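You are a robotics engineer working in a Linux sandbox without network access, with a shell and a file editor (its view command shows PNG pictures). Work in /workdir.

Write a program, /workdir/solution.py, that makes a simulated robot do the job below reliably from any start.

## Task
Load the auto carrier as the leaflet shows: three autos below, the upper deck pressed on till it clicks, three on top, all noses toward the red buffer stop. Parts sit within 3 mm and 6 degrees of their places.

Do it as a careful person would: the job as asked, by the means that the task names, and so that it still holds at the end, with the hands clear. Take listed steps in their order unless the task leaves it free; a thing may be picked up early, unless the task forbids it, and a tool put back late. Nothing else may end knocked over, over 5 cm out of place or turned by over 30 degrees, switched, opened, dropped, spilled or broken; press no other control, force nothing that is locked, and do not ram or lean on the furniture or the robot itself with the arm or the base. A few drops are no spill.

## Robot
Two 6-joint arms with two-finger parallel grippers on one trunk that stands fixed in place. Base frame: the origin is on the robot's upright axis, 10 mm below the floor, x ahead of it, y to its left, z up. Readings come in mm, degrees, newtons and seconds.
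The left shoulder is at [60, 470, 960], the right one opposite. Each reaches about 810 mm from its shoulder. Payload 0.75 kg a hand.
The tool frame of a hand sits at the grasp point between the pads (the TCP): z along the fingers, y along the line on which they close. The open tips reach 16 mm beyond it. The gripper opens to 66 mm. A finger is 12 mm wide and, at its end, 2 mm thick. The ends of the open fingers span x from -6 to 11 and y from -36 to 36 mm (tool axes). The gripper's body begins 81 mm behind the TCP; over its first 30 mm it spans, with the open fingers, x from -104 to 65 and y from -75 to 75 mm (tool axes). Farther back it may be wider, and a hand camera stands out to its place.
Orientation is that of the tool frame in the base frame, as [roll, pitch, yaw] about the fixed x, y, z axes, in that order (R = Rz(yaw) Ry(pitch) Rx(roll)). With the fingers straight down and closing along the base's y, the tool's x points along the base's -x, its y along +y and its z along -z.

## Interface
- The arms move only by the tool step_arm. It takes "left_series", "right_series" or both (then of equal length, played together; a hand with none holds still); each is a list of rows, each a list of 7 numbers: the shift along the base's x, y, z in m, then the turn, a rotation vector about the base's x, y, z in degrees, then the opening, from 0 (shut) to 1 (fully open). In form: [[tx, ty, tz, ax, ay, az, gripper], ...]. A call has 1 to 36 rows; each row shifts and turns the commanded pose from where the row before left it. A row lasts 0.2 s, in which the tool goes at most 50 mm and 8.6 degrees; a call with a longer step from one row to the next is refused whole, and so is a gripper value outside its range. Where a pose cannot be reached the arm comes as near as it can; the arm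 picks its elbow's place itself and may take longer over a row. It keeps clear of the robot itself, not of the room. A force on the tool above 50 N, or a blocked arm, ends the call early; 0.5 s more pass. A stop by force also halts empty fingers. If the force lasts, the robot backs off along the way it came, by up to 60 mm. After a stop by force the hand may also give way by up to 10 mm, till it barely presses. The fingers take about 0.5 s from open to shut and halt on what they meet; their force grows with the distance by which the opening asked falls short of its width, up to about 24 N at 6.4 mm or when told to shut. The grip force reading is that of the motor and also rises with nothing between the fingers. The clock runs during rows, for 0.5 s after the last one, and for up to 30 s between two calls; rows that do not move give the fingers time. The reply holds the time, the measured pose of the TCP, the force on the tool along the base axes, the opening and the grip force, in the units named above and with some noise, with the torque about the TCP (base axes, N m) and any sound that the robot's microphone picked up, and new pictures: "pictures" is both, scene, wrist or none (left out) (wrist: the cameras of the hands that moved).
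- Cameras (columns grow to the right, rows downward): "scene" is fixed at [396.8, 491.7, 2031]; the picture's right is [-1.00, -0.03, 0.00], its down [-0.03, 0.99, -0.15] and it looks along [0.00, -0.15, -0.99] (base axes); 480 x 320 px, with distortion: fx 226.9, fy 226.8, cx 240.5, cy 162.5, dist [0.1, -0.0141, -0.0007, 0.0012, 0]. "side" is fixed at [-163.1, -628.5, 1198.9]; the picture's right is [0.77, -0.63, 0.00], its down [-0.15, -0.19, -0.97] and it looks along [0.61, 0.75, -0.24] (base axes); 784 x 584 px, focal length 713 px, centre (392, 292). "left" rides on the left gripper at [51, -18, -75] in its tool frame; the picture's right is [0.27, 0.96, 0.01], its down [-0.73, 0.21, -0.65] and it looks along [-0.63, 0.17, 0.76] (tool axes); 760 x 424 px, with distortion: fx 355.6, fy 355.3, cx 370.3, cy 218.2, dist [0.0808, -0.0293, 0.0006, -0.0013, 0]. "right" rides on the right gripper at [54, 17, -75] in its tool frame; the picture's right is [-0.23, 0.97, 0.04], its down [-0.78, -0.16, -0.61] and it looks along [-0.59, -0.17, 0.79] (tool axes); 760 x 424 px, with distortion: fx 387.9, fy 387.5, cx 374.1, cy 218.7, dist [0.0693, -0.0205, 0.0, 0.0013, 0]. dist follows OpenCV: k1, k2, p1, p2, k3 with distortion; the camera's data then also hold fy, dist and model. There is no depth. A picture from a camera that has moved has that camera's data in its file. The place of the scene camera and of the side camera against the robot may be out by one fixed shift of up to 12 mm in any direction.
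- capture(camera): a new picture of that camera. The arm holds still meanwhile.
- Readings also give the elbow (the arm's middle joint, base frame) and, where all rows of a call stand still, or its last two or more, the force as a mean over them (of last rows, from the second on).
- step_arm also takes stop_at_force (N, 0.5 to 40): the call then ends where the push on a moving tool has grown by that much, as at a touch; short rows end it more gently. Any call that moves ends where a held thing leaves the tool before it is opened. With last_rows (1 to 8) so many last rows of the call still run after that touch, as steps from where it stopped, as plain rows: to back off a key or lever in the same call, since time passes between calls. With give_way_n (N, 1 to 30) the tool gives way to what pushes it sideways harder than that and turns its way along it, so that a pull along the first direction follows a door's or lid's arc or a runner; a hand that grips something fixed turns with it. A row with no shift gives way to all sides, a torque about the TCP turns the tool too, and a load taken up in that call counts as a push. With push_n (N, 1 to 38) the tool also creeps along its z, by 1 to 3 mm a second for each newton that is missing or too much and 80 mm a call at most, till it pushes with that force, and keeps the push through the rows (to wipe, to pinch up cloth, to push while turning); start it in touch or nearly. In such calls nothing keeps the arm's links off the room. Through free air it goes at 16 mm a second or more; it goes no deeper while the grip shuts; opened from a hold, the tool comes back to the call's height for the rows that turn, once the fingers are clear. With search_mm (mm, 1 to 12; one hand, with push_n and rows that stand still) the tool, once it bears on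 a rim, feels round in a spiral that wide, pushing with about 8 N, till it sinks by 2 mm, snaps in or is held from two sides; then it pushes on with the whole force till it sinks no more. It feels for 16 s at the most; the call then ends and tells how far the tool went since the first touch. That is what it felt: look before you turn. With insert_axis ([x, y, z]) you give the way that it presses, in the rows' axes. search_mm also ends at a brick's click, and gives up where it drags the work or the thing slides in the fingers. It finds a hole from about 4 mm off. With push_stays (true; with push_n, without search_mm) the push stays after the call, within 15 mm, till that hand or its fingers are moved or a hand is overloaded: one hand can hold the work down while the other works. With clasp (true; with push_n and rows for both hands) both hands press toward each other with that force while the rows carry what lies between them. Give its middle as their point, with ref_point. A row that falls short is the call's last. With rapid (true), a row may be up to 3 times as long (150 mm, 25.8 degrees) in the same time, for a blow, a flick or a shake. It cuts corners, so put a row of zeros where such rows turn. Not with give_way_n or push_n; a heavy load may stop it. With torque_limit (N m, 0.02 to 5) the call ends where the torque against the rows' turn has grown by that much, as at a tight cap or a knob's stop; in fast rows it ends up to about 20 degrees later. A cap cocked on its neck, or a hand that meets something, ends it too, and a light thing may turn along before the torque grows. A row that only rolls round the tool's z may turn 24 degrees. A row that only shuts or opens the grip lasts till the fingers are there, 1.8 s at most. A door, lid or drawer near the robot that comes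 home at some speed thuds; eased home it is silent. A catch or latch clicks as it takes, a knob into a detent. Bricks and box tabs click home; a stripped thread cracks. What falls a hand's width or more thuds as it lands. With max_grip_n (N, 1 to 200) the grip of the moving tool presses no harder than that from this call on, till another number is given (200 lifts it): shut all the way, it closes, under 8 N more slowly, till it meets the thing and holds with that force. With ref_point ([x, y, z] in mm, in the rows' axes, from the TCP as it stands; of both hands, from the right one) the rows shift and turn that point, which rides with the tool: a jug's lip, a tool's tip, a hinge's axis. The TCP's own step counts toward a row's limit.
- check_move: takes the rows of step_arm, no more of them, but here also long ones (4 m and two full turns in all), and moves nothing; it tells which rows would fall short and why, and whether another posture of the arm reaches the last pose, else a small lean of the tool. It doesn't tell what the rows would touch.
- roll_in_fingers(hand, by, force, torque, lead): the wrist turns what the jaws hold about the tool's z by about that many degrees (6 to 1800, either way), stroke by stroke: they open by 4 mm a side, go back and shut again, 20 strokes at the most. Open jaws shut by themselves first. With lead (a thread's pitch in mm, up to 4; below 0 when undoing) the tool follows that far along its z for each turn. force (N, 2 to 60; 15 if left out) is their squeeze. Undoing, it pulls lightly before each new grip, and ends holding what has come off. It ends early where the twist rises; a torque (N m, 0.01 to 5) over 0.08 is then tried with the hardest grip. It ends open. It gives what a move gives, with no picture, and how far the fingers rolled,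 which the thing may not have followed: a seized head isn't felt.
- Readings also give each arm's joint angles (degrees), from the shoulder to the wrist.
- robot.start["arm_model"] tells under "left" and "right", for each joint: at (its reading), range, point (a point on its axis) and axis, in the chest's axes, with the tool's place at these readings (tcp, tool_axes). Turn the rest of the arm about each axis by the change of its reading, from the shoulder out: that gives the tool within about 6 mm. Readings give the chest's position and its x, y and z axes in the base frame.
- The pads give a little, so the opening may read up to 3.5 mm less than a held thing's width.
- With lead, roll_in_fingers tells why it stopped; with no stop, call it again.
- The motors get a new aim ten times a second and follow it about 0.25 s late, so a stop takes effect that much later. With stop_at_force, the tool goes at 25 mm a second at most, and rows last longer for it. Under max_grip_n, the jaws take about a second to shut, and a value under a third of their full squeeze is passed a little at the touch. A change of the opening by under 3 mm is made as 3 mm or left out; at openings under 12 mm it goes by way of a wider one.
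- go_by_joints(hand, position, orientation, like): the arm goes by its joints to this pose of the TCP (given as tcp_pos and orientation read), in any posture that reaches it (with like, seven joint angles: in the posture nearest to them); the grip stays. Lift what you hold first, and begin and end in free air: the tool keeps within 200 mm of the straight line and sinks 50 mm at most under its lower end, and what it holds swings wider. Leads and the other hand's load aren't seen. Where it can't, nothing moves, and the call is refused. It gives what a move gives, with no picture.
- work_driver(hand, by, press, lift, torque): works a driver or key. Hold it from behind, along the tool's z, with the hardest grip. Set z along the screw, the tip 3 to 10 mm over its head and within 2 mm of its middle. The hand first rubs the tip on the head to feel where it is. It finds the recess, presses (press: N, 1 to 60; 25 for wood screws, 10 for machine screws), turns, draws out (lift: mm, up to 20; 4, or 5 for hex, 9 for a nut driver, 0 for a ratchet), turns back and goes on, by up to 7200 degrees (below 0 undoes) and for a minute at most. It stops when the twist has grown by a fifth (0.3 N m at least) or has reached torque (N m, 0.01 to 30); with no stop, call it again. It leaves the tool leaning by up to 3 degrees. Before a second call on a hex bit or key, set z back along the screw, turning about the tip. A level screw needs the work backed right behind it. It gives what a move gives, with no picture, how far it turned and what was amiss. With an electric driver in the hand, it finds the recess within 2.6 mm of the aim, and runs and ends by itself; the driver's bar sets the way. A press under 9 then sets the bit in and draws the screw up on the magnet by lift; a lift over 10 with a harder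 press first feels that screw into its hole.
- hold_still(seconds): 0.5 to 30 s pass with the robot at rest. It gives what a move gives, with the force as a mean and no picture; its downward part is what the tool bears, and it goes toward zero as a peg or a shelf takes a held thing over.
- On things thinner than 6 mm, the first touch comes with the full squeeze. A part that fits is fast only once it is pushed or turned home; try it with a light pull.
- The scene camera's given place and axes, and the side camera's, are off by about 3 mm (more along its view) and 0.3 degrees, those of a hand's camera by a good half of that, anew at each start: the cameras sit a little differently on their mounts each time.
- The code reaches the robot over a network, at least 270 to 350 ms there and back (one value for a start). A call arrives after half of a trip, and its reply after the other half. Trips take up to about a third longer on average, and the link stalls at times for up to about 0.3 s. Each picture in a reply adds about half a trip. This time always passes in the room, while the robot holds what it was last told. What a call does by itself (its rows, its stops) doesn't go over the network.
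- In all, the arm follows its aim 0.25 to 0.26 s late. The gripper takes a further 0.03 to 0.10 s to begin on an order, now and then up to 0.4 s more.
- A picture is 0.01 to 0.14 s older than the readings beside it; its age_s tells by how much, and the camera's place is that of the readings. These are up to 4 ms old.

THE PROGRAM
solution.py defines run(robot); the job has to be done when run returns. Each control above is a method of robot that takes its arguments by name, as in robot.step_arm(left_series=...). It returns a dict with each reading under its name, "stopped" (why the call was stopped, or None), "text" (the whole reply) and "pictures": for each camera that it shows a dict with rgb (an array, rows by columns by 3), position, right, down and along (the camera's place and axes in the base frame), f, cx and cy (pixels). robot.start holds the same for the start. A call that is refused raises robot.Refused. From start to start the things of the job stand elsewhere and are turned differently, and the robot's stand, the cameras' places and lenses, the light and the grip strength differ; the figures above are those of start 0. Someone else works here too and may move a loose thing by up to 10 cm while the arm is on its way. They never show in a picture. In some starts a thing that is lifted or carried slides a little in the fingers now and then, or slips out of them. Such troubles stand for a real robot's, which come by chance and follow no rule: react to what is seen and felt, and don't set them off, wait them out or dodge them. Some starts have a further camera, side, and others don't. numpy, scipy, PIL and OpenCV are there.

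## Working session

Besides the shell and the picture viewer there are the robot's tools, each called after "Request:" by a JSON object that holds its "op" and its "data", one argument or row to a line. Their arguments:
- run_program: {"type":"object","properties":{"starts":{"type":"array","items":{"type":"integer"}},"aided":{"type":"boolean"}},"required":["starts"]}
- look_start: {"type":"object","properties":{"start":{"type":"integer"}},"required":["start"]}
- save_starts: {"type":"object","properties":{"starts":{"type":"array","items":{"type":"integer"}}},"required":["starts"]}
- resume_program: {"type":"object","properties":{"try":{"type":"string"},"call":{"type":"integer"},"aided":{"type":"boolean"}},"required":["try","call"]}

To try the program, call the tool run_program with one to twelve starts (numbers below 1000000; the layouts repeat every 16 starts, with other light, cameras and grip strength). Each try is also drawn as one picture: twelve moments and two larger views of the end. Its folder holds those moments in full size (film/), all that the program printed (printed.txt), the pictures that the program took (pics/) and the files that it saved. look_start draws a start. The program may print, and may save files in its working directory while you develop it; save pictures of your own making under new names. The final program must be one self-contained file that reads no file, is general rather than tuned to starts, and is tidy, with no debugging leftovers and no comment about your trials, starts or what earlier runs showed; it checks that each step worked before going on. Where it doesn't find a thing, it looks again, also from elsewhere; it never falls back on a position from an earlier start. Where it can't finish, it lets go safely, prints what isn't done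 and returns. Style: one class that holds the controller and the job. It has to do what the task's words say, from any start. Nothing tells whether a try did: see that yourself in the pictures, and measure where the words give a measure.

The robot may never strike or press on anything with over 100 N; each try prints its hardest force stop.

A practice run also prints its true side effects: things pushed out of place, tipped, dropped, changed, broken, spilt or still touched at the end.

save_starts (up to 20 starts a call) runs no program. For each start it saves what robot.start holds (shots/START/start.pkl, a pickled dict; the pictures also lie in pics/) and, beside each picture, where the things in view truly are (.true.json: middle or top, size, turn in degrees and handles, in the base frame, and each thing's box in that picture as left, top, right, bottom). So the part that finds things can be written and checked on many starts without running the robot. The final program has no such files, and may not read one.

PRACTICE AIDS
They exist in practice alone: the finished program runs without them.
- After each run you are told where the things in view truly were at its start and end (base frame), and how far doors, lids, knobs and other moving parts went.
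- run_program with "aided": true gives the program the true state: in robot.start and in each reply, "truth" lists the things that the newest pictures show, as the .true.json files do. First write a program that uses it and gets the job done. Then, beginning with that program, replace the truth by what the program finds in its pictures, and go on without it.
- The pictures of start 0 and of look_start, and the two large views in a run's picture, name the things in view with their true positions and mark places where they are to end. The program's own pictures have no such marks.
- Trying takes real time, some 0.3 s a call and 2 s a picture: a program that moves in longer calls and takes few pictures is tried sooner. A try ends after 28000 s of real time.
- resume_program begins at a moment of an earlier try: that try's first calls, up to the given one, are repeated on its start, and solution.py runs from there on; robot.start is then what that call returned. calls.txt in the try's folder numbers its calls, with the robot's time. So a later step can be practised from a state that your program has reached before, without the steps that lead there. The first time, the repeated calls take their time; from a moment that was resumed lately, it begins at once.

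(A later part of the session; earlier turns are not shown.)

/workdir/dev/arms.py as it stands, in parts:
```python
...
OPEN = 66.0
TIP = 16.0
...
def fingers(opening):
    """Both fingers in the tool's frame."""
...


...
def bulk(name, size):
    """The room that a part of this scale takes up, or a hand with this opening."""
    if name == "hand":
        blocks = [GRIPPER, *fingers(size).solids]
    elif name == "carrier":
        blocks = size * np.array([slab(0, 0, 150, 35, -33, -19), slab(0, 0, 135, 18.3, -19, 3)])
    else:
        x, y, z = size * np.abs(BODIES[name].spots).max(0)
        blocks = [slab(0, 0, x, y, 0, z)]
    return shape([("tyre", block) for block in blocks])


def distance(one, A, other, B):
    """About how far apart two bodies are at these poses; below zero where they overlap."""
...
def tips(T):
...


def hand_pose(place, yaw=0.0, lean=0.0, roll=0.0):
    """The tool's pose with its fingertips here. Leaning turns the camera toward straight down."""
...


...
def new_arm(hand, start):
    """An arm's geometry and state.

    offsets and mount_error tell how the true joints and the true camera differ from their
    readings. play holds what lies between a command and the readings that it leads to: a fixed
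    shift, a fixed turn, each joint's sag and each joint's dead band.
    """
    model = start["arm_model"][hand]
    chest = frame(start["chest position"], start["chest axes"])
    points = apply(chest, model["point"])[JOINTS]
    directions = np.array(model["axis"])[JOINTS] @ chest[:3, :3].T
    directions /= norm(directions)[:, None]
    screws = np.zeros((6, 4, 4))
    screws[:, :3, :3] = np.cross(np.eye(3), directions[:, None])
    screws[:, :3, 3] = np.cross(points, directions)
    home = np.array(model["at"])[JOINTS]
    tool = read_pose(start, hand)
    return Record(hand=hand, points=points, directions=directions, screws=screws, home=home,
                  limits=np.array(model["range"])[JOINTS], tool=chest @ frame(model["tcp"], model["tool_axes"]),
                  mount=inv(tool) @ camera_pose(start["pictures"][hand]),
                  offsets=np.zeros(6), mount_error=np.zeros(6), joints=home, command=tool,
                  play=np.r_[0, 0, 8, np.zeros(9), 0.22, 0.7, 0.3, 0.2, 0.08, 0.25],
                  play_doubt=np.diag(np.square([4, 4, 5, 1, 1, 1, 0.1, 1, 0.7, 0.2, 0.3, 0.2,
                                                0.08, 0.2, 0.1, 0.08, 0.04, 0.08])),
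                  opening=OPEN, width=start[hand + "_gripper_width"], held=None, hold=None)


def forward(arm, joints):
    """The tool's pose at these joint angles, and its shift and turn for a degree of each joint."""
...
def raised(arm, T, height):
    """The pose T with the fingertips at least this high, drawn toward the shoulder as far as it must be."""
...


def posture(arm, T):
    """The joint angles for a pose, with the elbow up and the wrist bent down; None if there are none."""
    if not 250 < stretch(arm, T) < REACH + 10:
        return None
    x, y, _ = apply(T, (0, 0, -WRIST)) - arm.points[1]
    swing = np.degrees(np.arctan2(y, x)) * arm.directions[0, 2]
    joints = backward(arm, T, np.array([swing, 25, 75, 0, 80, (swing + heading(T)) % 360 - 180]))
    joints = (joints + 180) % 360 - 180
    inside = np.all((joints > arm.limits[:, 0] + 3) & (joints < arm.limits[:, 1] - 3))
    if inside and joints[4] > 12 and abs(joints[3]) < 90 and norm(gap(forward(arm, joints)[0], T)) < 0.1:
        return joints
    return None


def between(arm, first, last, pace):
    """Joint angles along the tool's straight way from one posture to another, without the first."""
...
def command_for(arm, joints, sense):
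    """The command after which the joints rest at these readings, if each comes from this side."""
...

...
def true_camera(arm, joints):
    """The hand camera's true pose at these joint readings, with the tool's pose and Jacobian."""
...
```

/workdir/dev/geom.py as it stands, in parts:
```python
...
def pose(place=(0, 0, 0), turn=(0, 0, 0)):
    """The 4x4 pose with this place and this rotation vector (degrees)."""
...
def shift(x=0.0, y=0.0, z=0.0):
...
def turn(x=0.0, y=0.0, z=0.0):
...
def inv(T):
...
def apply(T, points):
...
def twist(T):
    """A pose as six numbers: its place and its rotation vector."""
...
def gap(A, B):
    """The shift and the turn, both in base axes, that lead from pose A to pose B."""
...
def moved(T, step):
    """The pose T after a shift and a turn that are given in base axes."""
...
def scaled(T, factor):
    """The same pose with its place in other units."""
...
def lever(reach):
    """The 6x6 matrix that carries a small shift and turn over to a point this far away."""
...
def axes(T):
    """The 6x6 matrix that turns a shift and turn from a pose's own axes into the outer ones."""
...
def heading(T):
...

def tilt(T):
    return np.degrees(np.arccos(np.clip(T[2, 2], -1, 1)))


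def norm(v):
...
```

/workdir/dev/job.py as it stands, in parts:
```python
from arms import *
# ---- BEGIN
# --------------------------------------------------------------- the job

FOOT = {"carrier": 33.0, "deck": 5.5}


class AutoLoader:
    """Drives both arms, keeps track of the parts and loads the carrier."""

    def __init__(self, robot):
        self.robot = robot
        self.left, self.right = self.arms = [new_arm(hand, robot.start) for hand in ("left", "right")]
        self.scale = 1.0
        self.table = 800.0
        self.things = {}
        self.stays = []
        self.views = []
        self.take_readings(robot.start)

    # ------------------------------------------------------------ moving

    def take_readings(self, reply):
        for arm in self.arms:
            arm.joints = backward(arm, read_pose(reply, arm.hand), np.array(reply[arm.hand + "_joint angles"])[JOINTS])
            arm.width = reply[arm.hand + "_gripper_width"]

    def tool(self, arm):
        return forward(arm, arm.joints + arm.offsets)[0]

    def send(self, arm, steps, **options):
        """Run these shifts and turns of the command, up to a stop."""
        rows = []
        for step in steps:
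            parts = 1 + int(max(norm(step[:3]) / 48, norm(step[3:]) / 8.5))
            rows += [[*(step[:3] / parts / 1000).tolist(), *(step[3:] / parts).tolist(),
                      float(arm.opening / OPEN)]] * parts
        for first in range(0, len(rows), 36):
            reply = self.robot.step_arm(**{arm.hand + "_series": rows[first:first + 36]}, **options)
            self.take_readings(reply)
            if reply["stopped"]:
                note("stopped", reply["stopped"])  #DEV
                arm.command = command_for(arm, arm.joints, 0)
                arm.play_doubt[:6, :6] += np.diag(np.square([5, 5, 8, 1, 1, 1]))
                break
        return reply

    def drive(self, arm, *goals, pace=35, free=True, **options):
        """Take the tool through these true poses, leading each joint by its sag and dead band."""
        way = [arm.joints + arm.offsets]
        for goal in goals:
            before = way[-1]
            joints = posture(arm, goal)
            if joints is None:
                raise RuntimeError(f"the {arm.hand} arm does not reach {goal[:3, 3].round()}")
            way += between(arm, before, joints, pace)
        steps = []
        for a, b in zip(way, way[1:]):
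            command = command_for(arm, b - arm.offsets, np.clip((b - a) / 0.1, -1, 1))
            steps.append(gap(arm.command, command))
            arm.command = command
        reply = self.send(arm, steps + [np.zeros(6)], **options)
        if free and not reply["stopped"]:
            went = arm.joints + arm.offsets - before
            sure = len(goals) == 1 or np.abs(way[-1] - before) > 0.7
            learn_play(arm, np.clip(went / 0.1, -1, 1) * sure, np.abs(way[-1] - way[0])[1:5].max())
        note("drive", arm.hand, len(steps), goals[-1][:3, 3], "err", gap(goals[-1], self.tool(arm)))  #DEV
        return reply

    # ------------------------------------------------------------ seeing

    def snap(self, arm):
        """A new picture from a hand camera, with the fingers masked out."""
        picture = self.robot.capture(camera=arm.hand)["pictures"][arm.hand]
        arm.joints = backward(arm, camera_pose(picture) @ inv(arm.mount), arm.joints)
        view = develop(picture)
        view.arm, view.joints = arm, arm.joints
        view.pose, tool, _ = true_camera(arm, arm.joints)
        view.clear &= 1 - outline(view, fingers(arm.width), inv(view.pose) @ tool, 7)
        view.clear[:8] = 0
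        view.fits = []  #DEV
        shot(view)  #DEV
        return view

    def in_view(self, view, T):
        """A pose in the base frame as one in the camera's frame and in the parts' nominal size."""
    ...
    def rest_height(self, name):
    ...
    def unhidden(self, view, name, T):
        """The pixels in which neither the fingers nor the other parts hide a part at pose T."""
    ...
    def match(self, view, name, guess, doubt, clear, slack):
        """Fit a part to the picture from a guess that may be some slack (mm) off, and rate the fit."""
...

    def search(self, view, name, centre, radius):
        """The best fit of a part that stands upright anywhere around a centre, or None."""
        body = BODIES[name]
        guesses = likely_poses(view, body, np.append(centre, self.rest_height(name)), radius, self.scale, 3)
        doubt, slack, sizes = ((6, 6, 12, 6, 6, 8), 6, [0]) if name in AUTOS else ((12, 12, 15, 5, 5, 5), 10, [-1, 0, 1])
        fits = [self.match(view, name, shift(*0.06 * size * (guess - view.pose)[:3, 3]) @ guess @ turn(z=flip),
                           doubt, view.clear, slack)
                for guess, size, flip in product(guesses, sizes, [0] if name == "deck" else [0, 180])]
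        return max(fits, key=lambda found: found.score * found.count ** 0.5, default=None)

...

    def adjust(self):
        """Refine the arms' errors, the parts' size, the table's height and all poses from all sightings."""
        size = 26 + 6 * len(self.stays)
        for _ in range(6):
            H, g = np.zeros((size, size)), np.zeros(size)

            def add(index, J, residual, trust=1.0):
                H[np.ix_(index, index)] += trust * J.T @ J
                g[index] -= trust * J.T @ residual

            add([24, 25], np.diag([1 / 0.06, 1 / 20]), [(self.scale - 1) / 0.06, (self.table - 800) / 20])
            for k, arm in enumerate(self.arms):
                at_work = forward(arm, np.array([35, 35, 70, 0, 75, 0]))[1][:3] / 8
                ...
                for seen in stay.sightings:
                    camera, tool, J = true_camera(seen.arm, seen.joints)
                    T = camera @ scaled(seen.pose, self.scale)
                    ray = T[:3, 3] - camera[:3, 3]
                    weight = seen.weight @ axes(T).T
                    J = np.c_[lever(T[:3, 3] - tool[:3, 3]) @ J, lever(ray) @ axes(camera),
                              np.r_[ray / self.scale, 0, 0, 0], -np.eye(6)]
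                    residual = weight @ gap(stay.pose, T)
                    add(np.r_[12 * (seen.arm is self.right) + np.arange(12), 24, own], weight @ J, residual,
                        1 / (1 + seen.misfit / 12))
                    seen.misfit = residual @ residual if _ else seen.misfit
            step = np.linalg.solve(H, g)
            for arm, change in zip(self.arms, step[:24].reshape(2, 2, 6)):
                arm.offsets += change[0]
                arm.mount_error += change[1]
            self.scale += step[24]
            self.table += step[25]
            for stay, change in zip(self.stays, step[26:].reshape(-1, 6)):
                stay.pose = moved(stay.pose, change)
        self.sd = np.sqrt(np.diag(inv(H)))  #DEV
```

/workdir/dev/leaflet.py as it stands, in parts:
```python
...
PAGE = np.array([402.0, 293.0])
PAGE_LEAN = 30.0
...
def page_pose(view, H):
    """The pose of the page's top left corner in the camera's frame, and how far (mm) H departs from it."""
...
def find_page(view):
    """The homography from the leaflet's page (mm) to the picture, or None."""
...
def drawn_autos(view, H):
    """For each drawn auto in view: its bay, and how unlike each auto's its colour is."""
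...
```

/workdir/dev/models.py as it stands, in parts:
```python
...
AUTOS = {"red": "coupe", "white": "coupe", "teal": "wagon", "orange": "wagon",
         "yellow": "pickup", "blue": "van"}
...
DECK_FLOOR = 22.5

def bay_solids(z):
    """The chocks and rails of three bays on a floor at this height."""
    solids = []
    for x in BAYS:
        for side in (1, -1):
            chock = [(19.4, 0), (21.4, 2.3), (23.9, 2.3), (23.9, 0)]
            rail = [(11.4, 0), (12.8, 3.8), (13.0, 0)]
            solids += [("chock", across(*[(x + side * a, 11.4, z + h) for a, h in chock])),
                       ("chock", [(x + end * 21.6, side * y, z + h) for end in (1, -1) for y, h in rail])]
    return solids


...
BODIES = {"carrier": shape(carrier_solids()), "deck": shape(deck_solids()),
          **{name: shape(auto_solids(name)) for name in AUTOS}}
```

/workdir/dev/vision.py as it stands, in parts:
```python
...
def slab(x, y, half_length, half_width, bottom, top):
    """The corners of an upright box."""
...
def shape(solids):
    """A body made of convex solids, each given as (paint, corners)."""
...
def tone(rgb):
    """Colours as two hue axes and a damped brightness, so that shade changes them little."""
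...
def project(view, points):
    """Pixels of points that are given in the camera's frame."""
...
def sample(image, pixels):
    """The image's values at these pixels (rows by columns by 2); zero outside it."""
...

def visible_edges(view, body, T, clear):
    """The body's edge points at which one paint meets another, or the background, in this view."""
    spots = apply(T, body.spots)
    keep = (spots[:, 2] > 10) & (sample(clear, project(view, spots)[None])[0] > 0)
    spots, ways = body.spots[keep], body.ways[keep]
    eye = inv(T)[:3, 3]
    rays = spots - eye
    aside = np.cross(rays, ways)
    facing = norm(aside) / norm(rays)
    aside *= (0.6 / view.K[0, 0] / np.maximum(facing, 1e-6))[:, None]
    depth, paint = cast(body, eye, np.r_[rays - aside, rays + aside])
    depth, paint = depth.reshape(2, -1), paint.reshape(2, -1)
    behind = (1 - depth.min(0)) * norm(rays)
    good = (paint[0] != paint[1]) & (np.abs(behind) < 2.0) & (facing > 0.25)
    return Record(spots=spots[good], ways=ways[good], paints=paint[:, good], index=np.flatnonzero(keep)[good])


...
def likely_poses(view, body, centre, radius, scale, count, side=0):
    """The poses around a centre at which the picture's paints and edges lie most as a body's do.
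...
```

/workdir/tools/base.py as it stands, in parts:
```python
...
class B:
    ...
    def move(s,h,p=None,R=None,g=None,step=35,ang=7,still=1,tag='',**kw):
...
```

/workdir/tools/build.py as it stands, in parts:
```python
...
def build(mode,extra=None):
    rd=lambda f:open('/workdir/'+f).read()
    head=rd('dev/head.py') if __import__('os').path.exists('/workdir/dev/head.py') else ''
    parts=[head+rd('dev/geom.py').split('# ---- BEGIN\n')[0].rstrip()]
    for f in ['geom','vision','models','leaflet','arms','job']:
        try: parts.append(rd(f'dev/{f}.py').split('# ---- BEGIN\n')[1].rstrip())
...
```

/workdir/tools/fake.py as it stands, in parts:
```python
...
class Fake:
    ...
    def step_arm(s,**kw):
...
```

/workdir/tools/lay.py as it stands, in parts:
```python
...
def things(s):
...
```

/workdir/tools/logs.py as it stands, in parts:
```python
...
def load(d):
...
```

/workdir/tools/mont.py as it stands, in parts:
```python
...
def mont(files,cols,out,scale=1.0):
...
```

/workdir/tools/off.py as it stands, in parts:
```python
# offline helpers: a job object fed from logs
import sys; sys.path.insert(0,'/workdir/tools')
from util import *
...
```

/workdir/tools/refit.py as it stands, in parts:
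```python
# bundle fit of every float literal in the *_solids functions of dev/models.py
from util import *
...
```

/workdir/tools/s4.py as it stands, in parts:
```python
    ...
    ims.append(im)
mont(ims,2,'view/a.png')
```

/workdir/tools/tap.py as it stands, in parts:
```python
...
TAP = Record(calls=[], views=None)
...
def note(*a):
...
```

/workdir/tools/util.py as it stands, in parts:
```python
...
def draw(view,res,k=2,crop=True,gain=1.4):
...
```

```bash
cd /workdir && export OMP_NUM_THREADS=1 OPENBLAS_NUM_THREADS=1 && cp dev/job.py /tmp/job0.py && python3 - <<'E'
old=open('dev/job.py').read()
def part(a,b): return old[old.index(a):old.index(b) if b else None]
s='''from arms import *
# ---- BEGIN
# --------------------------------------------------------------- the job

FOOT = {"carrier": 33.0, "deck": 5.5}
GRIP_FORCE = 18
PARKED = {"left": hand_pose((290, 300, 1100), -20), "right": hand_pose((290, -320, 1040), 20)}
LEAFLET_VIEWS = [hand_pose((x, y, 1100), yaw, lean) for x, y, yaw, lean in (
    (290, 400, 50, -15), (270, 470, 35, -20), (280, 400, 75, -15), (240, 460, 60, -20),
    (280, 530, 10, -18), (330, 430, 25, -15), (300, 340, 55, -20))]


class AutoLoader:
    """Drives both arms, keeps track of the parts and loads the carrier."""

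    def __init__(self, robot):
        self.robot = robot
        self.left, self.right = self.arms = [new_arm(hand, robot.start) for hand in ("left", "right")]
        self.left.other, self.right.other = self.right, self.left
        self.scale = 1.0
        self.table = 800.0
        self.things = {}
        self.stays = []
        self.last_seen = {}
        self.fixtures = {}
        self.page = None
        self.ground = None
        self.take_readings(robot.start)

    # ------------------------------------------------------------ moving

'''+part('    def take_readings','    def send')+'''    def send(self, arm, steps, **options):
        """Run these shifts and turns of the command, up to a stop."""
        rows = []
        for step in steps:
            parts = 1 + int(max(norm(step[:3]) / 48, norm(step[3:]) / 8.5))
            rows += [[*(step[:3] / parts / 1000).tolist(), *(step[3:] / parts).tolist(),
                      float(arm.opening / OPEN)]] * parts
        for first in range(0, len(rows), 36):
            reply = self.robot.step_arm(**{arm.hand + "_series": rows[first:first + 36]}, **options)
            self.take_readings(reply)
            if reply["stopped"]:
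                note("stopped", reply["stopped"])  #DEV
                arm.command = command_for(arm, arm.joints, 0)
                arm.play_doubt[:6, :6] += np.diag(np.square([5, 5, 8, 1, 1, 1]))
                break
        if arm.held:
            self.put(arm.held, self.tool(arm) @ arm.hold)
            if arm.width < 8:
                name, arm.held = arm.held, None
                del self.things[name]
                raise RuntimeError(f"the {title(name)} is not in the fingers")
        return reply

'''+part('    def drive','    # ------------------------------------------------------------ seeing')+'''    def settle(self, arm, goal, tolerance):
        """Bring the tool to within a tolerance (along and about its axes) of a goal close by."""
        for attempt in range(8):
            self.drive(arm, goal, pace=12)
            miss = twist(inv(goal) @ self.tool(arm))
            if norm(miss[:3]) > 9:
                raise RuntimeError(f"something holds the {arm.hand} hand back")
            if np.all(np.abs(miss) < np.multiply(tolerance, 1 + attempt / 6)):
                return

    def relax(self, arm):
        """Stop pressing on whatever the tool touches."""
        command = command_for(arm, arm.joints, 0)
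        step, arm.command = gap(arm.command, command), command
        self.send(arm, [step / 2] * 2)

    def set_opening(self, arm, opening):
        arm.opening = opening
        self.send(arm, [np.zeros(6)] * (3 if opening else 6), max_grip_n=GRIP_FORCE)

    def bulk(self, name):
        return bulk(name, round(self.scale, 2))

    def room(self, body, T, spared, margin=0):
        """How far a body at pose T is from the fixtures and, less a margin, from all parts but one."""
        gaps = [distance(body, T, *fixture) for fixture in self.fixtures.values()]
        gaps += [distance(body, T, self.bulk(name), thing.pose) - margin
                 for name, thing in self.things.items() if name != spared]
        return min(gaps, default=np.inf)

    def passable(self, arm, route):
        """Whether the hand and its load keep clear of everything on the way through these poses."""
        postures = [posture(arm, T) for T in route]
        if any(joints is None for joints in postures):
            return False
        hand = bulk("hand", round(max(arm.width, arm.opening)))
        for first, last in zip(postures, postures[1:]):
            for joints in between(arm, first, last, 25):
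                T = forward(arm, joints)[0]
                if (self.room(hand, T, arm.held, 15) < 0
                        or arm.held and self.room(self.bulk(arm.held), T @ arm.hold, arm.held, 15) < 0
                        or distance(hand, T, bulk("hand", OPEN), self.tool(arm.other)) < 15):
                    return False
        return True

    def travel(self, arm, goal):
        """Go up, across and down to a goal, by the lowest free way."""
        arm.parked = False
        here = self.tool(arm)
        for height in (50, 70, 90, 115, 150, 200, 250, 300):
            first, last = (raised(arm, T, self.table + height) for T in (here, goal))
            hub = (330, arm.points[1, 1] / 4, max(first[2, 3], last[2, 3]))
            for stops in ([], [(first[:3, 3], last)], [(last[:3, 3], first)], [(hub, first), (hub, last)]):
                route = [first, *(raised(arm, shift(*place) @ scaled(T, 0), 0) for place, T in stops), last]
                if self.passable(arm, route):
                    if self.drive(arm, *route, goal)["stopped"]:
                        raise RuntimeError(f"the {arm.hand} arm was stopped on its way")
                    return
        raise RuntimeError(f"the {arm.hand} hand has no free way")

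    def park(self, arm):
        if not arm.parked and not arm.held:
            self.travel(arm, PARKED[arm.hand])
            arm.parked = True

    # ------------------------------------------------------------ seeing

'''+part('    def snap','    def search')+'''    def search(self, view, name, radius):
        """Fits of a part at its likeliest poses around the place where it was last seen."""
        guesses = likely_poses(view, BODIES[name], self.last_seen[name], radius, self.scale, 4)
        if name in AUTOS:
            guesses = [guess @ turn(z=flip) for guess in guesses for flip in (0, 180)]
            return [self.match(view, name, guess, (6, 6, 12, 6, 6, 8), view.clear, 6) for guess in guesses]
        if name in self.things:
            guesses = [facing(guess, self.things[name].pose) for guess in guesses]
        guesses = [shift(*nearer * (view.pose - guess)[:3, 3]) @ guess
                   for guess in guesses for nearer in (-0.06, 0, 0.06)]
        return [self.match(view, name, guess, (12, 12, 15, 5, 5, 5), view.clear, 10) for guess in guesses]

    def sight(self, view, name, radius=0):
        """A part's pose by this picture, or None. With a radius, it is also sought that far from where it was."""
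        thing, fits = self.things.get(name), []
        if thing and showing(view, BODIES[name], self.in_view(view, thing.pose)) > (0.4 if name in AUTOS else 0.15):
            if self.ground is None:
                doubt, slack = (12, 12, 12, 4, 4, 4), 10
            else:
                doubt, slack = ((3, 3, 2, 4, 4, 4) if name in AUTOS else (2, 2, 2, 1, 1, 1.5)), 4
            fits.append(self.match(view, name, thing.pose, doubt, self.unhidden(view, name, thing.pose), slack))
        if radius and not (fits and fits[0].score > 0.33):
            fits += [found for found in self.search(view, name, radius)
                     if showing(view, BODIES[name], found.pose) > 0.55]
        found = max(fits, key=lambda found: found.score * found.count ** 0.5, default=None)
        if found: note("  see", name, len(fits), "%.2f %.2f %d" % (found.share, found.paint, found.count), gap(thing.pose, view.pose @ scaled(found.pose, self.scale)) if thing else "new")  #DEV
        if found: view.fits.append(found)  #DEV
        if found is None or found.score < 0.24:
            return None
        self.enter(view, name, found)
        return view.pose @ scaled(found.pose, self.scale)

    def put(self, name, T):
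        """Note that a part has come to a new pose."""
        grounded = self.ground is None or abs(T[2, 3] - self.rest_height(name)) < 8 and tilt(T) < 4
        self.things[name] = Record(name=name, pose=T, sightings=[], grounded=grounded)
        self.last_seen[name] = np.append(T[:2, 3], self.rest_height(name))

    def enter(self, view, name, found):
        """Add a fit to the sightings of a part. If it does not agree with them, the part has moved."""
        wobble = inv(axes(found.pose)) @ lever(found.pose[:3, 3]) * np.repeat([0.3, 0.2], 3)
        spread = 4 * inv(found.info + 1e-3 * np.eye(6)) + wobble @ wobble.T
        sighting = Record(arm=view.arm, joints=view.joints, pose=found.pose,
                          weight=np.linalg.cholesky(inv(spread)).T, misfit=0.0)
        T = view.pose @ scaled(found.pose, self.scale)
        if name not in self.things or np.abs(gap(self.things[name].pose, T)).max() > (60 if self.ground is None else 8):
            self.put(name, T)
        thing = self.things[name]
        if not thing.sightings:
            self.stays.append(thing)
        thing.sightings.append(sighting)
        self.adjust()
        view.pose = true_camera(view.arm, view.joints)[0]
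        if sighting.misfit > 12: note("  misfit", name, sighting.misfit)  #DEV
        if sighting.misfit > 40 and len(thing.sightings) > 1:
            thing.sightings.pop()
            self.put(name, T)
            self.enter(view, name, found)

'''+part('    def adjust',None)+'''
    def look(self, arm, point, away, taken):
        """A picture of a point from this far away, from a side unlike those of the pictures taken."""
        self.park(arm.other)
        ray = (12, 0, TIP) - arm.mount[:3, 3]
        aim = arm.mount[:3, 3] + away * ray / norm(ray)
        choices = []
        for yaw, lean in product(range(0, 360, 30), (5, 25)):
            T = hand_pose(point, yaw, lean)
            T = shift(*point - apply(T, aim)) @ T
            within = raised(arm, T, 0)
            joints = posture(arm, within, 3)
            if joints is not None and self.room(bulk("hand", OPEN), within, None) > 25:
                alike = sum(np.exp(-(norm(gap(view.pose, within @ arm.mount)[3:]) / 60) ** 2) for view in taken)
                choices.append((np.abs(joints - arm.joints).max() / 150 + 3 * alike + norm(gap(T, within)) / 60, within))
        if not choices:
            raise RuntimeError(f"the {arm.hand} camera cannot be brought over {np.round(point)}")
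        goal = min(choices, key=lambda choice: choice[0])[1]
        self.open_wide(arm)
        self.travel(arm, goal)
        taken.append(self.snap(arm))
        return taken[-1]

    def open_wide(self, arm):
        """Lift the fingers clear of the parts, and have them open on their next move."""
        T = self.tool(arm)
        if arm.opening < OPEN and self.room(bulk("hand", OPEN), T, None) < 10:
            self.drive(arm, raised(arm, T, tips(T)[2] + 30))
        arm.opening = OPEN

    def locate(self, name):
        """A part's pose. If it is not known, look for it where it was, and then all over the table."""
        views = []
        places = [self.last_seen[name]] * 3 + [np.array([440, y, self.rest_height(name)]) for y in (-250, 0, 250)]
        for place in places:
            if name not in self.things:
                self.last_seen[name] = place
                self.sight(self.look(self.left if place[1] > 40 else self.right, place, 270, views), name, 220)
        if name not in self.things:
            self.last_seen[name] = places[0]
            raise RuntimeError(f"the {title(name)} is not to be seen")
        return self.things[name].pose

    # --------------------------------------------------------- surveying

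    def read_leaflet(self):
        """The autos in the leaflet's order: below and then on top, each from the rear to the buffer stop."""
        arm, costs = self.left, np.zeros((6, 6))
        orders = np.array(list(permutations(range(6))))
        self.drive(arm, raised(arm, self.tool(arm), 1100))
        for goal in LEAFLET_VIEWS:
            self.drive(arm, goal)
            view = self.snap(arm)
            H = find_page(view)
            if H is None:
                continue
            self.page = Record(joints=view.joints, pose=page_pose(view, H)[0])
            for bay, cost in drawn_autos(view, H):
                costs[bay] += cost
            totals = costs[range(6), orders].sum(1)
            best, second = np.argsort(totals)[:2]
            note("leaflet", orders[best], totals[best], totals[second])  #DEV
            if totals[second] - totals[best] > 18:
                self.fence_leaflet()
                return [list(AUTOS)[k] for k in orders[best]]
        raise RuntimeError("the leaflet cannot be read")

    def fence_leaflet(self):
        """Keep the hands out of a margin around the leaflet, which stands on the table like a tent."""
        camera = true_camera(self.left, self.page.joints)[0]
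        foot = apply(camera @ self.page.pose, (PAGE[0] / 2, PAGE[1], 0))
        size = np.clip((self.table - camera[2, 3]) / (foot[2] - camera[2, 3]), 0.95, 1.05)
        page = camera @ scaled(self.page.pose, size)
        ridge = apply(page, (size * PAGE[0] / 2, 0, 0))
        depth, height = size * PAGE[1] * np.sin(np.radians([PAGE_LEAN, 90 - PAGE_LEAN]))
        profile = [(-18, 15), (18, 15), (55, -height), (-depth - 25, -height)]
        tent = [(side * (size * PAGE[0] / 2 + 15), y, z) for side in (1, -1) for y, z in profile]
        self.fixtures["leaflet"] = shape([("white", tent)]), pose(ridge, (0, 0, heading(page)))

    def survey(self, arm, names, centre):
        """Find these parts, and look at them from enough sides to learn the arm's errors."""
        views = []
        for count in range(10):
            known = [self.things[name].pose[:3, 3] for name in names if name in self.things]
            middle = np.mean(known, 0) if known else np.append(centre, self.rest_height(names[0]))
            view = self.look(arm, middle, 290 if len(known) == len(names) else 350, views)
            for name in names:
                self.last_seen[name] = np.append(middle[:2], self.rest_height(name))
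                self.sight(view, name, 260)
            self.fence_leaflet()
            note("survey", arm.offsets, arm.mount_error, self.scale, self.table)  #DEV
            if count >= 3 and all(name in self.things and len(self.things[name].sightings) > (len(names) == 1) + 1
                                  for name in names):
                return views
        missing = [title(name) for name in names if name not in self.things]
        if missing:
            raise RuntimeError("not to be seen: " + ", ".join(missing))
        return views

    def buffer_redness(self, views, T):
        """How red the pictures are where the buffer stop would be with the carrier at pose T."""
        beam = np.array([(131.3, y, 1.4) for y in range(-12, 13, 2)])
        values = []
        for view in views:
            pixels = project(view, apply(self.in_view(view, T), beam))[None]
            values += list(tone(sample(view.smooth, pixels))[sample(view.clear, pixels) > 0, 0])
        note("redness", len(values), np.mean(values or [0.0]))  #DEV
        return np.mean(values + [0.65] * 3)

    def survey_table(self):
        """Find all parts, then fit them afresh in all pictures with what has been learnt of the arms."""
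        views = self.survey(self.left, ["carrier"], (460, 250)) + self.survey(self.right, ["deck", *AUTOS], (450, -110))
        for view in views:
            view.pose = true_camera(view.arm, view.joints)[0]
        carrier = self.things["carrier"]
        carrier.pose = max((carrier.pose, carrier.pose @ turn(z=180)), key=lambda T: self.buffer_redness(views, T))
        self.put("carrier", carrier.pose)
        for view in views:
            self.sight(view, "carrier")
        self.stays = [stay for stay in self.stays if stay is not carrier]
        self.adjust()
        self.fence_leaflet()
        self.ground = ConvexHull(np.vstack([apply(thing.pose, self.bulk(name).spots)[:, :2]
                                            for name, thing in self.things.items()])).equations
        clutter = [(x, -y, z) for x in (-200, 200) for y, z in ((60, 0), (60, 65), (88, 125), (300, 125), (300, 0))]
        self.fixtures["clutter"] = shape([("white", clutter)]), facing(self.things["deck"].pose, turn(z=90))
'''
s=s.replace("        for _ in range(6):\n            H, g","        for _ in range(8):\n            H, g")
s=s.replace('''                    add(np.r_[12 * (seen.arm is self.right) + np.arange(12), 24, own], weight @ J, residual,
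                        1 / (1 + seen.misfit / 12))
                    seen.misfit = residual @ residual if _ else seen.misfit
''','''                    seen.misfit = residual @ residual if sweep else seen.misfit
                    add(np.r_[12 * (seen.arm is self.right) + np.arange(12), 24, own], weight @ J, residual,
                        1 / (1 + seen.misfit / 12))
''').replace("for _ in range(8):\n            H, g","for sweep in range(8):\n            H, g")
s=s.replace("                stay.pose = moved(stay.pose, change)\n","                stay.pose = moved(stay.pose, change)\n            if sweep and np.abs(step).max() < 0.1:\n                break\n")
open('dev/job.py','w').write(s)

s=open('dev/geom.py').read()
s=s.replace('def tilt(','''def facing(T, like):
    """The pose T, turned end for end if that brings its heading nearer to another's."""
    return T if T[:3, 0] @ like[:3, 0] > 0 else T @ turn(z=180)


def tilt(''')
open('dev/geom.py','w').write(s)
s=open('dev/vision.py').read()
s=s.replace('def visible_edges(','''def showing(view, body, T):
    """What part of a body lies in the picture and is not hidden by the fingers."""
    return sample(view.clear, project(view, apply(T, body.spots))[None]).mean()


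def visible_edges(''')
open('dev/vision.py','w').write(s)
s=open('dev/models.py').read()
s=s.replace('def bay_solids(','''def title(name):
    return f"{name} {AUTOS[name]}" if name in AUTOS else name


def bay_solids(''')
open('dev/models.py','w').write(s)
s=open('dev/arms.py').read()
s=s.replace("def posture(arm, T):","def posture(arm, T, margin=0):").replace("REACH + 10:\n        return None","REACH + 10 - 3 * margin:\n        return None")
s=s.replace("arm.limits[:, 0] + 3) & (joints < arm.limits[:, 1] - 3))","arm.limits[:, 0] + 2 + margin) & (joints < arm.limits[:, 1] - 2 - margin))")
s=s.replace("    if inside and joints[4] > 12 and abs(joints[3]) < 90 and","    bent = joints[4] > 10 + 3 * margin and abs(joints[3]) < 90 - 3 * margin\n    if inside and bent and")
s=s.replace("held=None, hold=None)","held=None, hold=None, parked=False)")
s=s.replace("slab(0, 0, 135, 18.3, -19, 3)","slab(0, 0, 135, 18.3, -19, 0)").replace("blocks = [slab(0, 0, x, y, 0, z)]","blocks = [slab(0, 0, x, y, 0, min(z, size * DECK_FLOOR))]")
open('dev/arms.py','w').write(s)
E
cat > exp/survey.py <<'E'
def main(robot):
    j = AutoLoader(robot); TAP.job = j
    print(j.read_leaflet())
    j.survey_table()
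    note('final', j.scale, j.table, j.sd[:26])
    for n, t in j.things.items(): note('thing', n, t.pose[:3, 3], heading(t.pose), tilt(t.pose), np.array([s.misfit for s in t.sightings]))
E
```

```text
(no output)
```

```bash
cd /workdir && export OMP_NUM_THREADS=1 OPENBLAS_NUM_THREADS=1 && python3 tools/build.py dev exp/survey.py && python3 tools/fake.py 2 | tail -12; ls runs/008_start0
```

```text
15 Traceback (most recent call last):
  File "/workdir/solution.py", line 1197, in tapped
    try: main(t)
         ~~~~^^^
  File "/workdir/solution.py", line 1204, in main
    print(j.read_leaflet())
          ~~~~~~~~~~~~~~^^
  File "/workdir/solution.py", line 1107, in read_leaflet
    raise RuntimeError("the leaflet cannot be read")
RuntimeError: the leaflet cannot be read


calls.txt
film
film.png
log.pkl
notes.txt
pics
printed.txt
solution.py
```

Request:
{"op": "run_program", "data": {
  "starts": [0,6],
  "aided": true
}}

```text
start 0: the program ran to its end; ended at 93 s after 26 calls; force stops 0; side effects: none; picture: runs/009_start0/film.png
truly, at the start (base frame, mm): auto carrier middle [455.0, 221.0, 833.0], turned -134.0 degrees; red model coupe middle [410.0, -77.0, 824.0], turned -50.0 degrees; teal model wagon middle [473.0, -16.0, 824.0], turned -115.0 degrees; yellow model pickup middle [403.0, -151.0, 824.0], turned 82.0 degrees; blue model van middle [441.0, -182.0, 824.0], turned 70.0 degrees; white model coupe middle [391.0, 33.0, 822.0], turned -70.0 degrees; orange model wagon middle [478.0, 52.0, 822.0], turned -50.0 degrees; upper deck middle [544.0, -156.0, 830.0], turned -71.0 degrees; board of autos middle [468.0, -82.0, 813.0], turned -81.0 degrees; sliding door of the long model boxcar middle [603.0, 300.0, 842.0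], slid to 0.0 (shut 0.0, open 24.0); model auto transporter middle [681.0, -150.0, 910.0], turned -74.0 degrees; long model boxcar middle [619.0, 303.0, 838.0], turned -79.0 degrees
truly, at the end (base frame, mm): auto carrier middle [455.0, 221.0, 833.0], turned -134.0 degrees; red model coupe middle [410.0, -77.0, 824.0], turned -50.0 degrees; teal model wagon middle [473.0, -16.0, 824.0], turned -115.0 degrees; yellow model pickup middle [403.0, -151.0, 824.0], turned 82.0 degrees; blue model van middle [441.0, -182.0, 824.0], turned 70.0 degrees; white model coupe middle [391.0, 33.0, 822.0], turned -70.0 degrees; orange model wagon middle [478.0, 52.0, 822.0], turned -50.0 degrees; upper deck middle [544.0, -156.0, 830.0], turned -71.0 degrees; board of autos middle [468.0, -82.0, 813.0], turned -81.0 degrees; model auto transporter middle [681.0, -150.0, 910.0], turned -74.0 degrees; painting stand middle [681.0, -150.0, 871.0], turned -74.0 degrees; tweezer leg middle [661.0, 26.0, 814.0], turned to -0.0 degrees (shut 0.0, open 3.0); steel tweezers middle [668.0, 27.0, 811.0], turned -172.0 degrees; rod tube stopper middle [706.0, 94.0, 818.0], turned 91.0 degrees; sliding door of the long model boxcar middle [603.0, 300.0, 842.0], slid to 0.0 (shut 0.0, open 24.0); blue round brush middle [724.0, 134.0, 816.0], turned 16.0 degrees
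truly, parts that move: sliding door of the long model boxcar slides from 0 (shut) to 24 (open) mm: 0 at the start, 0 to 0 on the way, 0 at the end; plain end truck of the long model boxcar turns from -15 (shut) to 15 (open) degrees: 0 at the start, 0 to 0 on the way, 0 at the end; brake end truck of the long model boxcar turns from -15 (shut) to 15 (open) degrees: 0 at the start, 0 to 0 on the way, 0 at the end; tweezer leg turns from 0 (shut) to 3 (open) degrees: -0 at the start, -0 to -0 on the way, -0 at the end
['red', 'teal', 'yellow', 'blue', 'white', 'orange']
calls 26 pics 11 real 83 cpu 24

start 6: the program ran to its end; ended at 81 s after 26 calls; force stops 0; side effects: none; picture: runs/009_start6/film.png
truly, at the start (base frame, mm): auto carrier middle [417.0, 370.0, 819.0], turned -152.0 degrees; red model coupe middle [495.0, -68.0, 813.0], turned 77.0 degrees; teal model wagon middle [415.0, -118.0, 811.0], turned -14.0 degrees; yellow model pickup middle [498.0, -133.0, 813.0], turned -163.0 degrees; blue model van middle [448.0, 44.0, 813.0], turned -150.0 degrees; white model coupe middle [512.0, 41.0, 813.0], turned 72.0 degrees; orange model wagon middle [437.0, -56.0, 813.0], turned -177.0 degrees; upper deck middle [567.0, -37.0, 817.0], turned 93.0 degrees; board of autos middle [504.0, -60.0, 802.0], turned -93.0 degrees; sliding door of the long model boxcar middle [591.0, 372.0, 832.0], slid to -0.0 (shut 0.0, open 25.0); long model boxcar middle [606.0, 375.0, 829.0], turned -77.0 degrees; model auto transporter middle [695.0, -176.0, 893.0], turned -106.0 degrees; plain end truck of the long model boxcar middle [621.0, 311.0, 809.0], turned to 0.0 degrees (shut -15.0, open 15.0); outer plain end wheelset of the long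 model boxcar middle [623.0, 302.0, 808.0], turned to 0.0 degrees (shut 0.0, open 360.0); tweezer leg middle [690.0, 47.0, 804.0], turned to -0.0 degrees (shut 0.0, open 3.0); roofwalk model boxcar middle [646.0, 369.0, 828.0], turned -78.0 degrees
truly, at the end (base frame, mm): auto carrier middle [417.0, 370.0, 819.0], turned -152.0 degrees; red model coupe middle [495.0, -68.0, 813.0], turned 77.0 degrees; teal model wagon middle [415.0, -118.0, 811.0], turned -14.0 degrees; yellow model pickup middle [498.0, -133.0, 813.0], turned -163.0 degrees; blue model van middle [448.0, 44.0, 813.0], turned -150.0 degrees; white model coupe middle [512.0, 41.0, 813.0], turned 72.0 degrees; orange model wagon middle [437.0, -56.0, 813.0], turned -177.0 degrees; upper deck middle [567.0, -37.0, 817.0], turned 93.0 degrees; board of autos middle [504.0, -60.0, 802.0], turned -93.0 degrees; model auto transporter middle [695.0, -176.0, 893.0], turned -106.0 degrees; painting stand middle [695.0, -176.0, 856.0], turned -106.0 degrees; tweezer leg middle [690.0, 47.0, 804.0], turned to -0.0 degrees (shut 0.0, open 3.0); steel tweezers middle [695.0, 51.0, 800.0], turned -142.0 degrees; rod tube stopper middle [696.0, 167.0, 808.0], turned 104.0 degrees; long model boxcar middle [606.0, 375.0, 829.0], turned -77.0 degrees
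truly, parts that move: sliding door of the long model boxcar slides from 0 (shut) to 25 (open) mm: -0 at the start, -0 to -0 on the way, -0 at the end; plain end truck of the long model boxcar turns from -15 (shut) to 15 (open) degrees: 0 at the start, 0 to 0 on the way, 0 at the end; outer plain end wheelset of the long model boxcar turns from 0 (shut) to 360 (open) degrees: 0 at the start, 0 to 0 on the way, 0 at the end; tweezer leg turns from 0 (shut) to 3 (open) degrees: -0 at the start, -0 to -0 on the way, -0 at the end; brake end truck of the long model boxcar turns from -15 (shut) to 15 (open) degrees: -0 at the start, -0 to -0 on the way, -0 at the end
['red', 'teal', 'yellow', 'blue', 'white', 'orange']
calls 26 pics 11 real 80 cpu 28
```

```bash
cd /workdir && grep -v " drive" runs/009_start0/notes.txt | cut -c1-170; grep -E "thing|final|redn|misfit" runs/009_start6/notes.txt | cut -c1-200
```

```text
3 leaflet [0 2 4 5 1 3] 7.57 21.09
5 leaflet [0 2 4 5 1 3] 19.48 45.50
8   see carrier 12 0.66 0.78 405 new
8 survey [-1.62  0.14  0.21  4.68 -0.13 -0.48] [ 0.   -0.06  0.15  0.01 -0.02 -0.01] 1.05 817.86
10   see carrier 1 0.61 0.72 445 [ 6.68  5.49  0.41 -0.53 -1.92  0.57]
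10 survey [-1.45  0.47 -0.48  4.18  0.62  2.1 ] [ 0.17  0.09  0.33 -0.05 -0.01 -0.02] 1.05 817.39
12   see carrier 1 0.65 0.78 403 [ 0.08 -2.16  0.63  0.44 -0.51 -0.35]
12 survey [-1.45  0.25 -0.59  4.18  1.17  1.52] [ 0.15 -0.64  0.18 -0.07 -0.02 -0.03] 1.06 817.05
14   see carrier 1 0.61 0.71 331 [ 3.16  0.7   6.31  0.08 -3.18 -0.26]
14   misfit carrier 18.88
14 survey [-1.45  0.51 -0.77  4.19  1.2   1.48] [ 0.19 -0.82  0.3  -0.08 -0.03 -0.04] 1.06 815.03
17   see deck 12 0.76 0.63 310 new
17   see red 2 0.67 0.53 215 new
17   see white 8 0.50 0.25 114 new
17   see teal 6 0.86 0.57 210 new
17   see orange 8 0.86 0.59 249 new
17   see yellow 2 0.68 0.54 138 new
17   see blue 6 0.73 0.71 123 new
17 survey [ 0.46 -0.11 -0.04 -1.33  0.01  0.15] [-0.    0.02 -0.07 -0.   -0.01 -0.  ] 1.06 814.57
19   see deck 1 0.90 0.72 188 [ 1.21  3.01 -2.64  2.13 -2.    0.47]
19   see red 1 0.76 0.54 160 [-0.88  0.97 -2.95  2.97  0.35  0.66]
19   see white 8 0.40 0.26 108 new
19   see teal 1 0.69 0.58 224 [ 0.21  1.62 -4.8   0.56 -3.13 -1.64]
19   see orange 1 0.86 0.63 285 [ 0.15  1.81 -6.99 -4.49 -2.54 -3.97]
19   see yellow 1 0.67 0.55 135 [ 0.79  0.23  5.03 -0.24  0.09  0.22]
19   see blue 1 0.69 0.74 80 [-0.33  0.97  4.72  0.95  0.31  0.02]
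19 survey [ 0.45  0.11 -0.58 -1.29  0.47 -0.02] [ 0.68 -0.01 -0.01  0.02 -0.   -0.02] 1.06 815.34
22   see deck 1 0.82 0.64 307 [ 2.44  0.96  0.71  0.88 -0.57  0.18]
22   see red 3 0.64 0.47 189 [-0.42  1.04 -3.42  3.39  0.14 -0.95]
22   see white 8 0.46 0.13 112 new
22   see teal 1 0.72 0.62 215 [-0.67  1.04 -5.44  0.04 -0.05 -0.55]
22   see orange 6 0.53 0.14 173 [ -0.49 -73.07  21.57  12.24 -16.07 -65.78]
22   see yellow 3 0.60 0.56 106 [-2.05 -0.28 -7.88  2.45  2.13 -0.63]
22   see blue 1 0.73 0.68 95 [ 1.56  0.69  1.96  0.86 -2.06  0.73]
22 survey [ 0.56  0.09 -0.56 -1.61  0.6  -0.05] [ 0.41 -0.4   0.19  0.02  0.01 -0.  ] 1.07 812.70
24   see deck 1 0.76 0.58 274 [-1.34  0.03  0.23  0.05  0.75  0.28]
24   see red 1 0.69 0.53 216 [-1.71  1.16  5.59  3.12 -0.27  0.57]
24   see white 4 0.80 0.70 310 new
24   see teal 6 0.55 0.12 251 [-79.5   50.05  -5.42 -10.58   1.3   45.39]
24   see orange 8 0.52 0.15 238 [-86.55 -17.07  -5.1   -2.11  -2.46 -20.6 ]
24   see yellow 1 0.72 0.62 146 [ 2.49 -0.91 -5.93  2.66 -3.75  0.62]
24   see blue 1 0.72 0.65 123 [-0.21  0.19  1.09  0.07 -0.18 -0.05]
24 survey [ 0.56 -0.03 -0.47 -1.59  0.61 -0.04] [ 0.42 -0.25  0.27  0.04  0.02  0.  ] 1.07 812.87
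26   see deck 1 0.79 0.74 220 [-0.41 -0.32  0.11 -0.45  0.16 -0.28]
26   see red 1 0.66 0.54 181 [-0.9   1.86 -3.81  0.92  2.19  0.93]
26   see white 1 0.82 0.67 137 [-1.41  1.88 -2.51 -2.17  0.16 -1.01]
26   see teal 1 0.74 0.60 260 [ 0.65  3.68 -4.62  2.03 -2.49 -0.77]
26   see orange 1 0.86 0.57 261 [-0.28  1.23 -1.7  -0.51 -0.23 -0.28]
26   see yellow 1 0.65 0.62 183 [-0.7   0.14  0.92  0.62  1.62  0.07]
26   see blue 8 0.54 0.05 90 [ 32.97 165.91  -1.74   0.13   3.8  173.76]
26 survey [ 0.55 -0.   -0.42 -1.57  0.53 -0.23] [ 0.41 -0.4  -0.31  0.01 -0.03 -0.03] 1.07 812.21
26 redness 0 0.00
26 redness 64 0.89
26   see carrier 1 0.67 0.78 434 [-0.35 -0.05 -0.58  0.49  0.55  0.  ]
26   see carrier 1 0.63 0.74 469 [-0.36  1.21 -0.11 -0.27 -0.68 -0.02]
26   see carrier 1 0.66 0.78 430 [-0.91  0.35  0.84  0.72 -0.18 -0.23]
26   see carrier 1 0.62 0.71 356 [ 1.66  0.99  4.37  0.13 -2.04 -0.33]
26   see carrier 1 0.66 0.71 40 [ -3.48 -10.28  14.27  -2.5   -3.29  -0.44]
26   see carrier 1 0.72 0.66 130 [ -0.86 -27.81  30.12  -4.02  -0.15  -0.57]
26   misfit carrier 100.01
26   see carrier 1 0.68 0.61 231 [ -1.77  19.36 -17.46   1.07   0.51   0.76]
26 final 1.07 811.25 [0.59 0.73 0.83 0.25 0.4  0.81 0.98 1.03 1.65 0.16 0.18 0.19 0.4  0.47 0.47 0.25 0.34 0.57 0.83 0.92 1.58 0.13 0.17 0.19 0.01 3.89]
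26 thing carrier [455.89 214.19 851.83] -134.75 0.10 [60.47  0.36]
26 thing deck [ 540.67 -157.41  817.52] -71.84 0.26 [0.52 0.87 0.9  0.56 0.43]
26 thing red [408.55 -78.18 817.14] -50.41 0.40 [0.71 0.56 1.1  2.82 2.14]
26 thing teal [471.31 -16.87 814.57] -116.05 0.28 [1.36 1.46 0.86 2.77]
26 thing orange [477.85  49.68 813.56] -50.10 8.25 [0.12 2.19 0.36]
26 thing yellow [ 400.75 -152.    817.31] 81.01 0.29 [0.26 1.23 1.2  3.85 0.65]
26 thing blue [ 438.34 -183.03  816.86] 69.32 0.18 [1.46 0.58 0.42 0.07]
26 thing white [390.54  30.41 815.34] -69.63 6.68 [0.22 0.85]
26 redness 39 0.94
26 redness 39 0.14
26 final 0.95 799.61 [0.87 0.86 0.94 0.36 0.51 0.72 1.09 1.09 1.75 0.16 0.19 0.19 0.84 0.6  0.72 0.31 0.42 0.67 0.97 0.91 1.72 0.15 0.19 0.2  0.01 3.99]
26 thing carrier [419.39 368.38 831.53] -151.76 0.32 [3.16 7.01 0.57 1.05]
26 thing deck [562.81 -36.23 804.97] 93.19 0.11 [0.32 1.45 1.11 0.27]
26 thing red [489.91 -66.83 805.11] 76.62 0.07 [0.47 0.34 1.19 0.87]
26 thing white [508.08  41.86 804.59] 71.46 0.07 [0.14 0.12]
26 thing teal [ 410.02 -116.82  803.12] -14.47 0.99 [4.2  2.53 1.7  5.28]
26 thing orange [432.5  -54.58 803.14] -177.65 0.12 [0.78 0.78 0.33 1.42]
26 thing yellow [ 493.84 -132.63  804.71] -162.12 0.11 [0.38 0.25]
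26 thing blue [443.27  45.39 804.41] -149.81 0.04 [0.3  0.35]
```

```bash
cd /workdir && export OMP_NUM_THREADS=1 OPENBLAS_NUM_THREADS=1 && cat > tools/replay.py <<'E'
# replay(dir): run the try's own solution.py against its log; returns module, job, views
import sys; sys.path.insert(0,'/workdir/tools')
from off import *
import importlib.util,io,contextlib
class End(BaseException): pass
class Replay:
    Refused=ValueError
    def __init__(s,L,upto): s.L=L;s.start=L[0];s.i=0;s.upto=min(upto,len(L)-1)
    def __getattr__(s,name):
        def call(**kw):
            s.i+=1
            if s.i>s.upto: raise End
            if s.L[s.i]['call'][0]!=name: print('diverged at',s.i);raise End
            return s.L[s.i]
        return call
def replay(d,upto=9999,src=None):
    spec=importlib.util.spec_from_file_location('S',src or d+'/solution.py');S=importlib.util.module_from_spec(spec);spec.loader.exec_module(S)
    L=load(d);R=Replay(L,upto);views=[]
    def shot(v): v.call=R.i;views.append(v)
    S.shot=shot
    try: S.main(R)
    except End: pass
    return S,S.TAP.job,views,L
E
python3 - <<'E'
import sys; sys.path.insert(0,'tools')
from replay import *
S,j,V,L=replay('runs/009_start0')
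V={v.call:v for v in V}
mont([draw(V[c],V[c].fits[-1],1,False) for c in (8,10,12,14,19,22)],2,'view/a.png',1.15)
E
```

```text
['red', 'teal', 'yellow', 'blue', 'white', 'orange']
```

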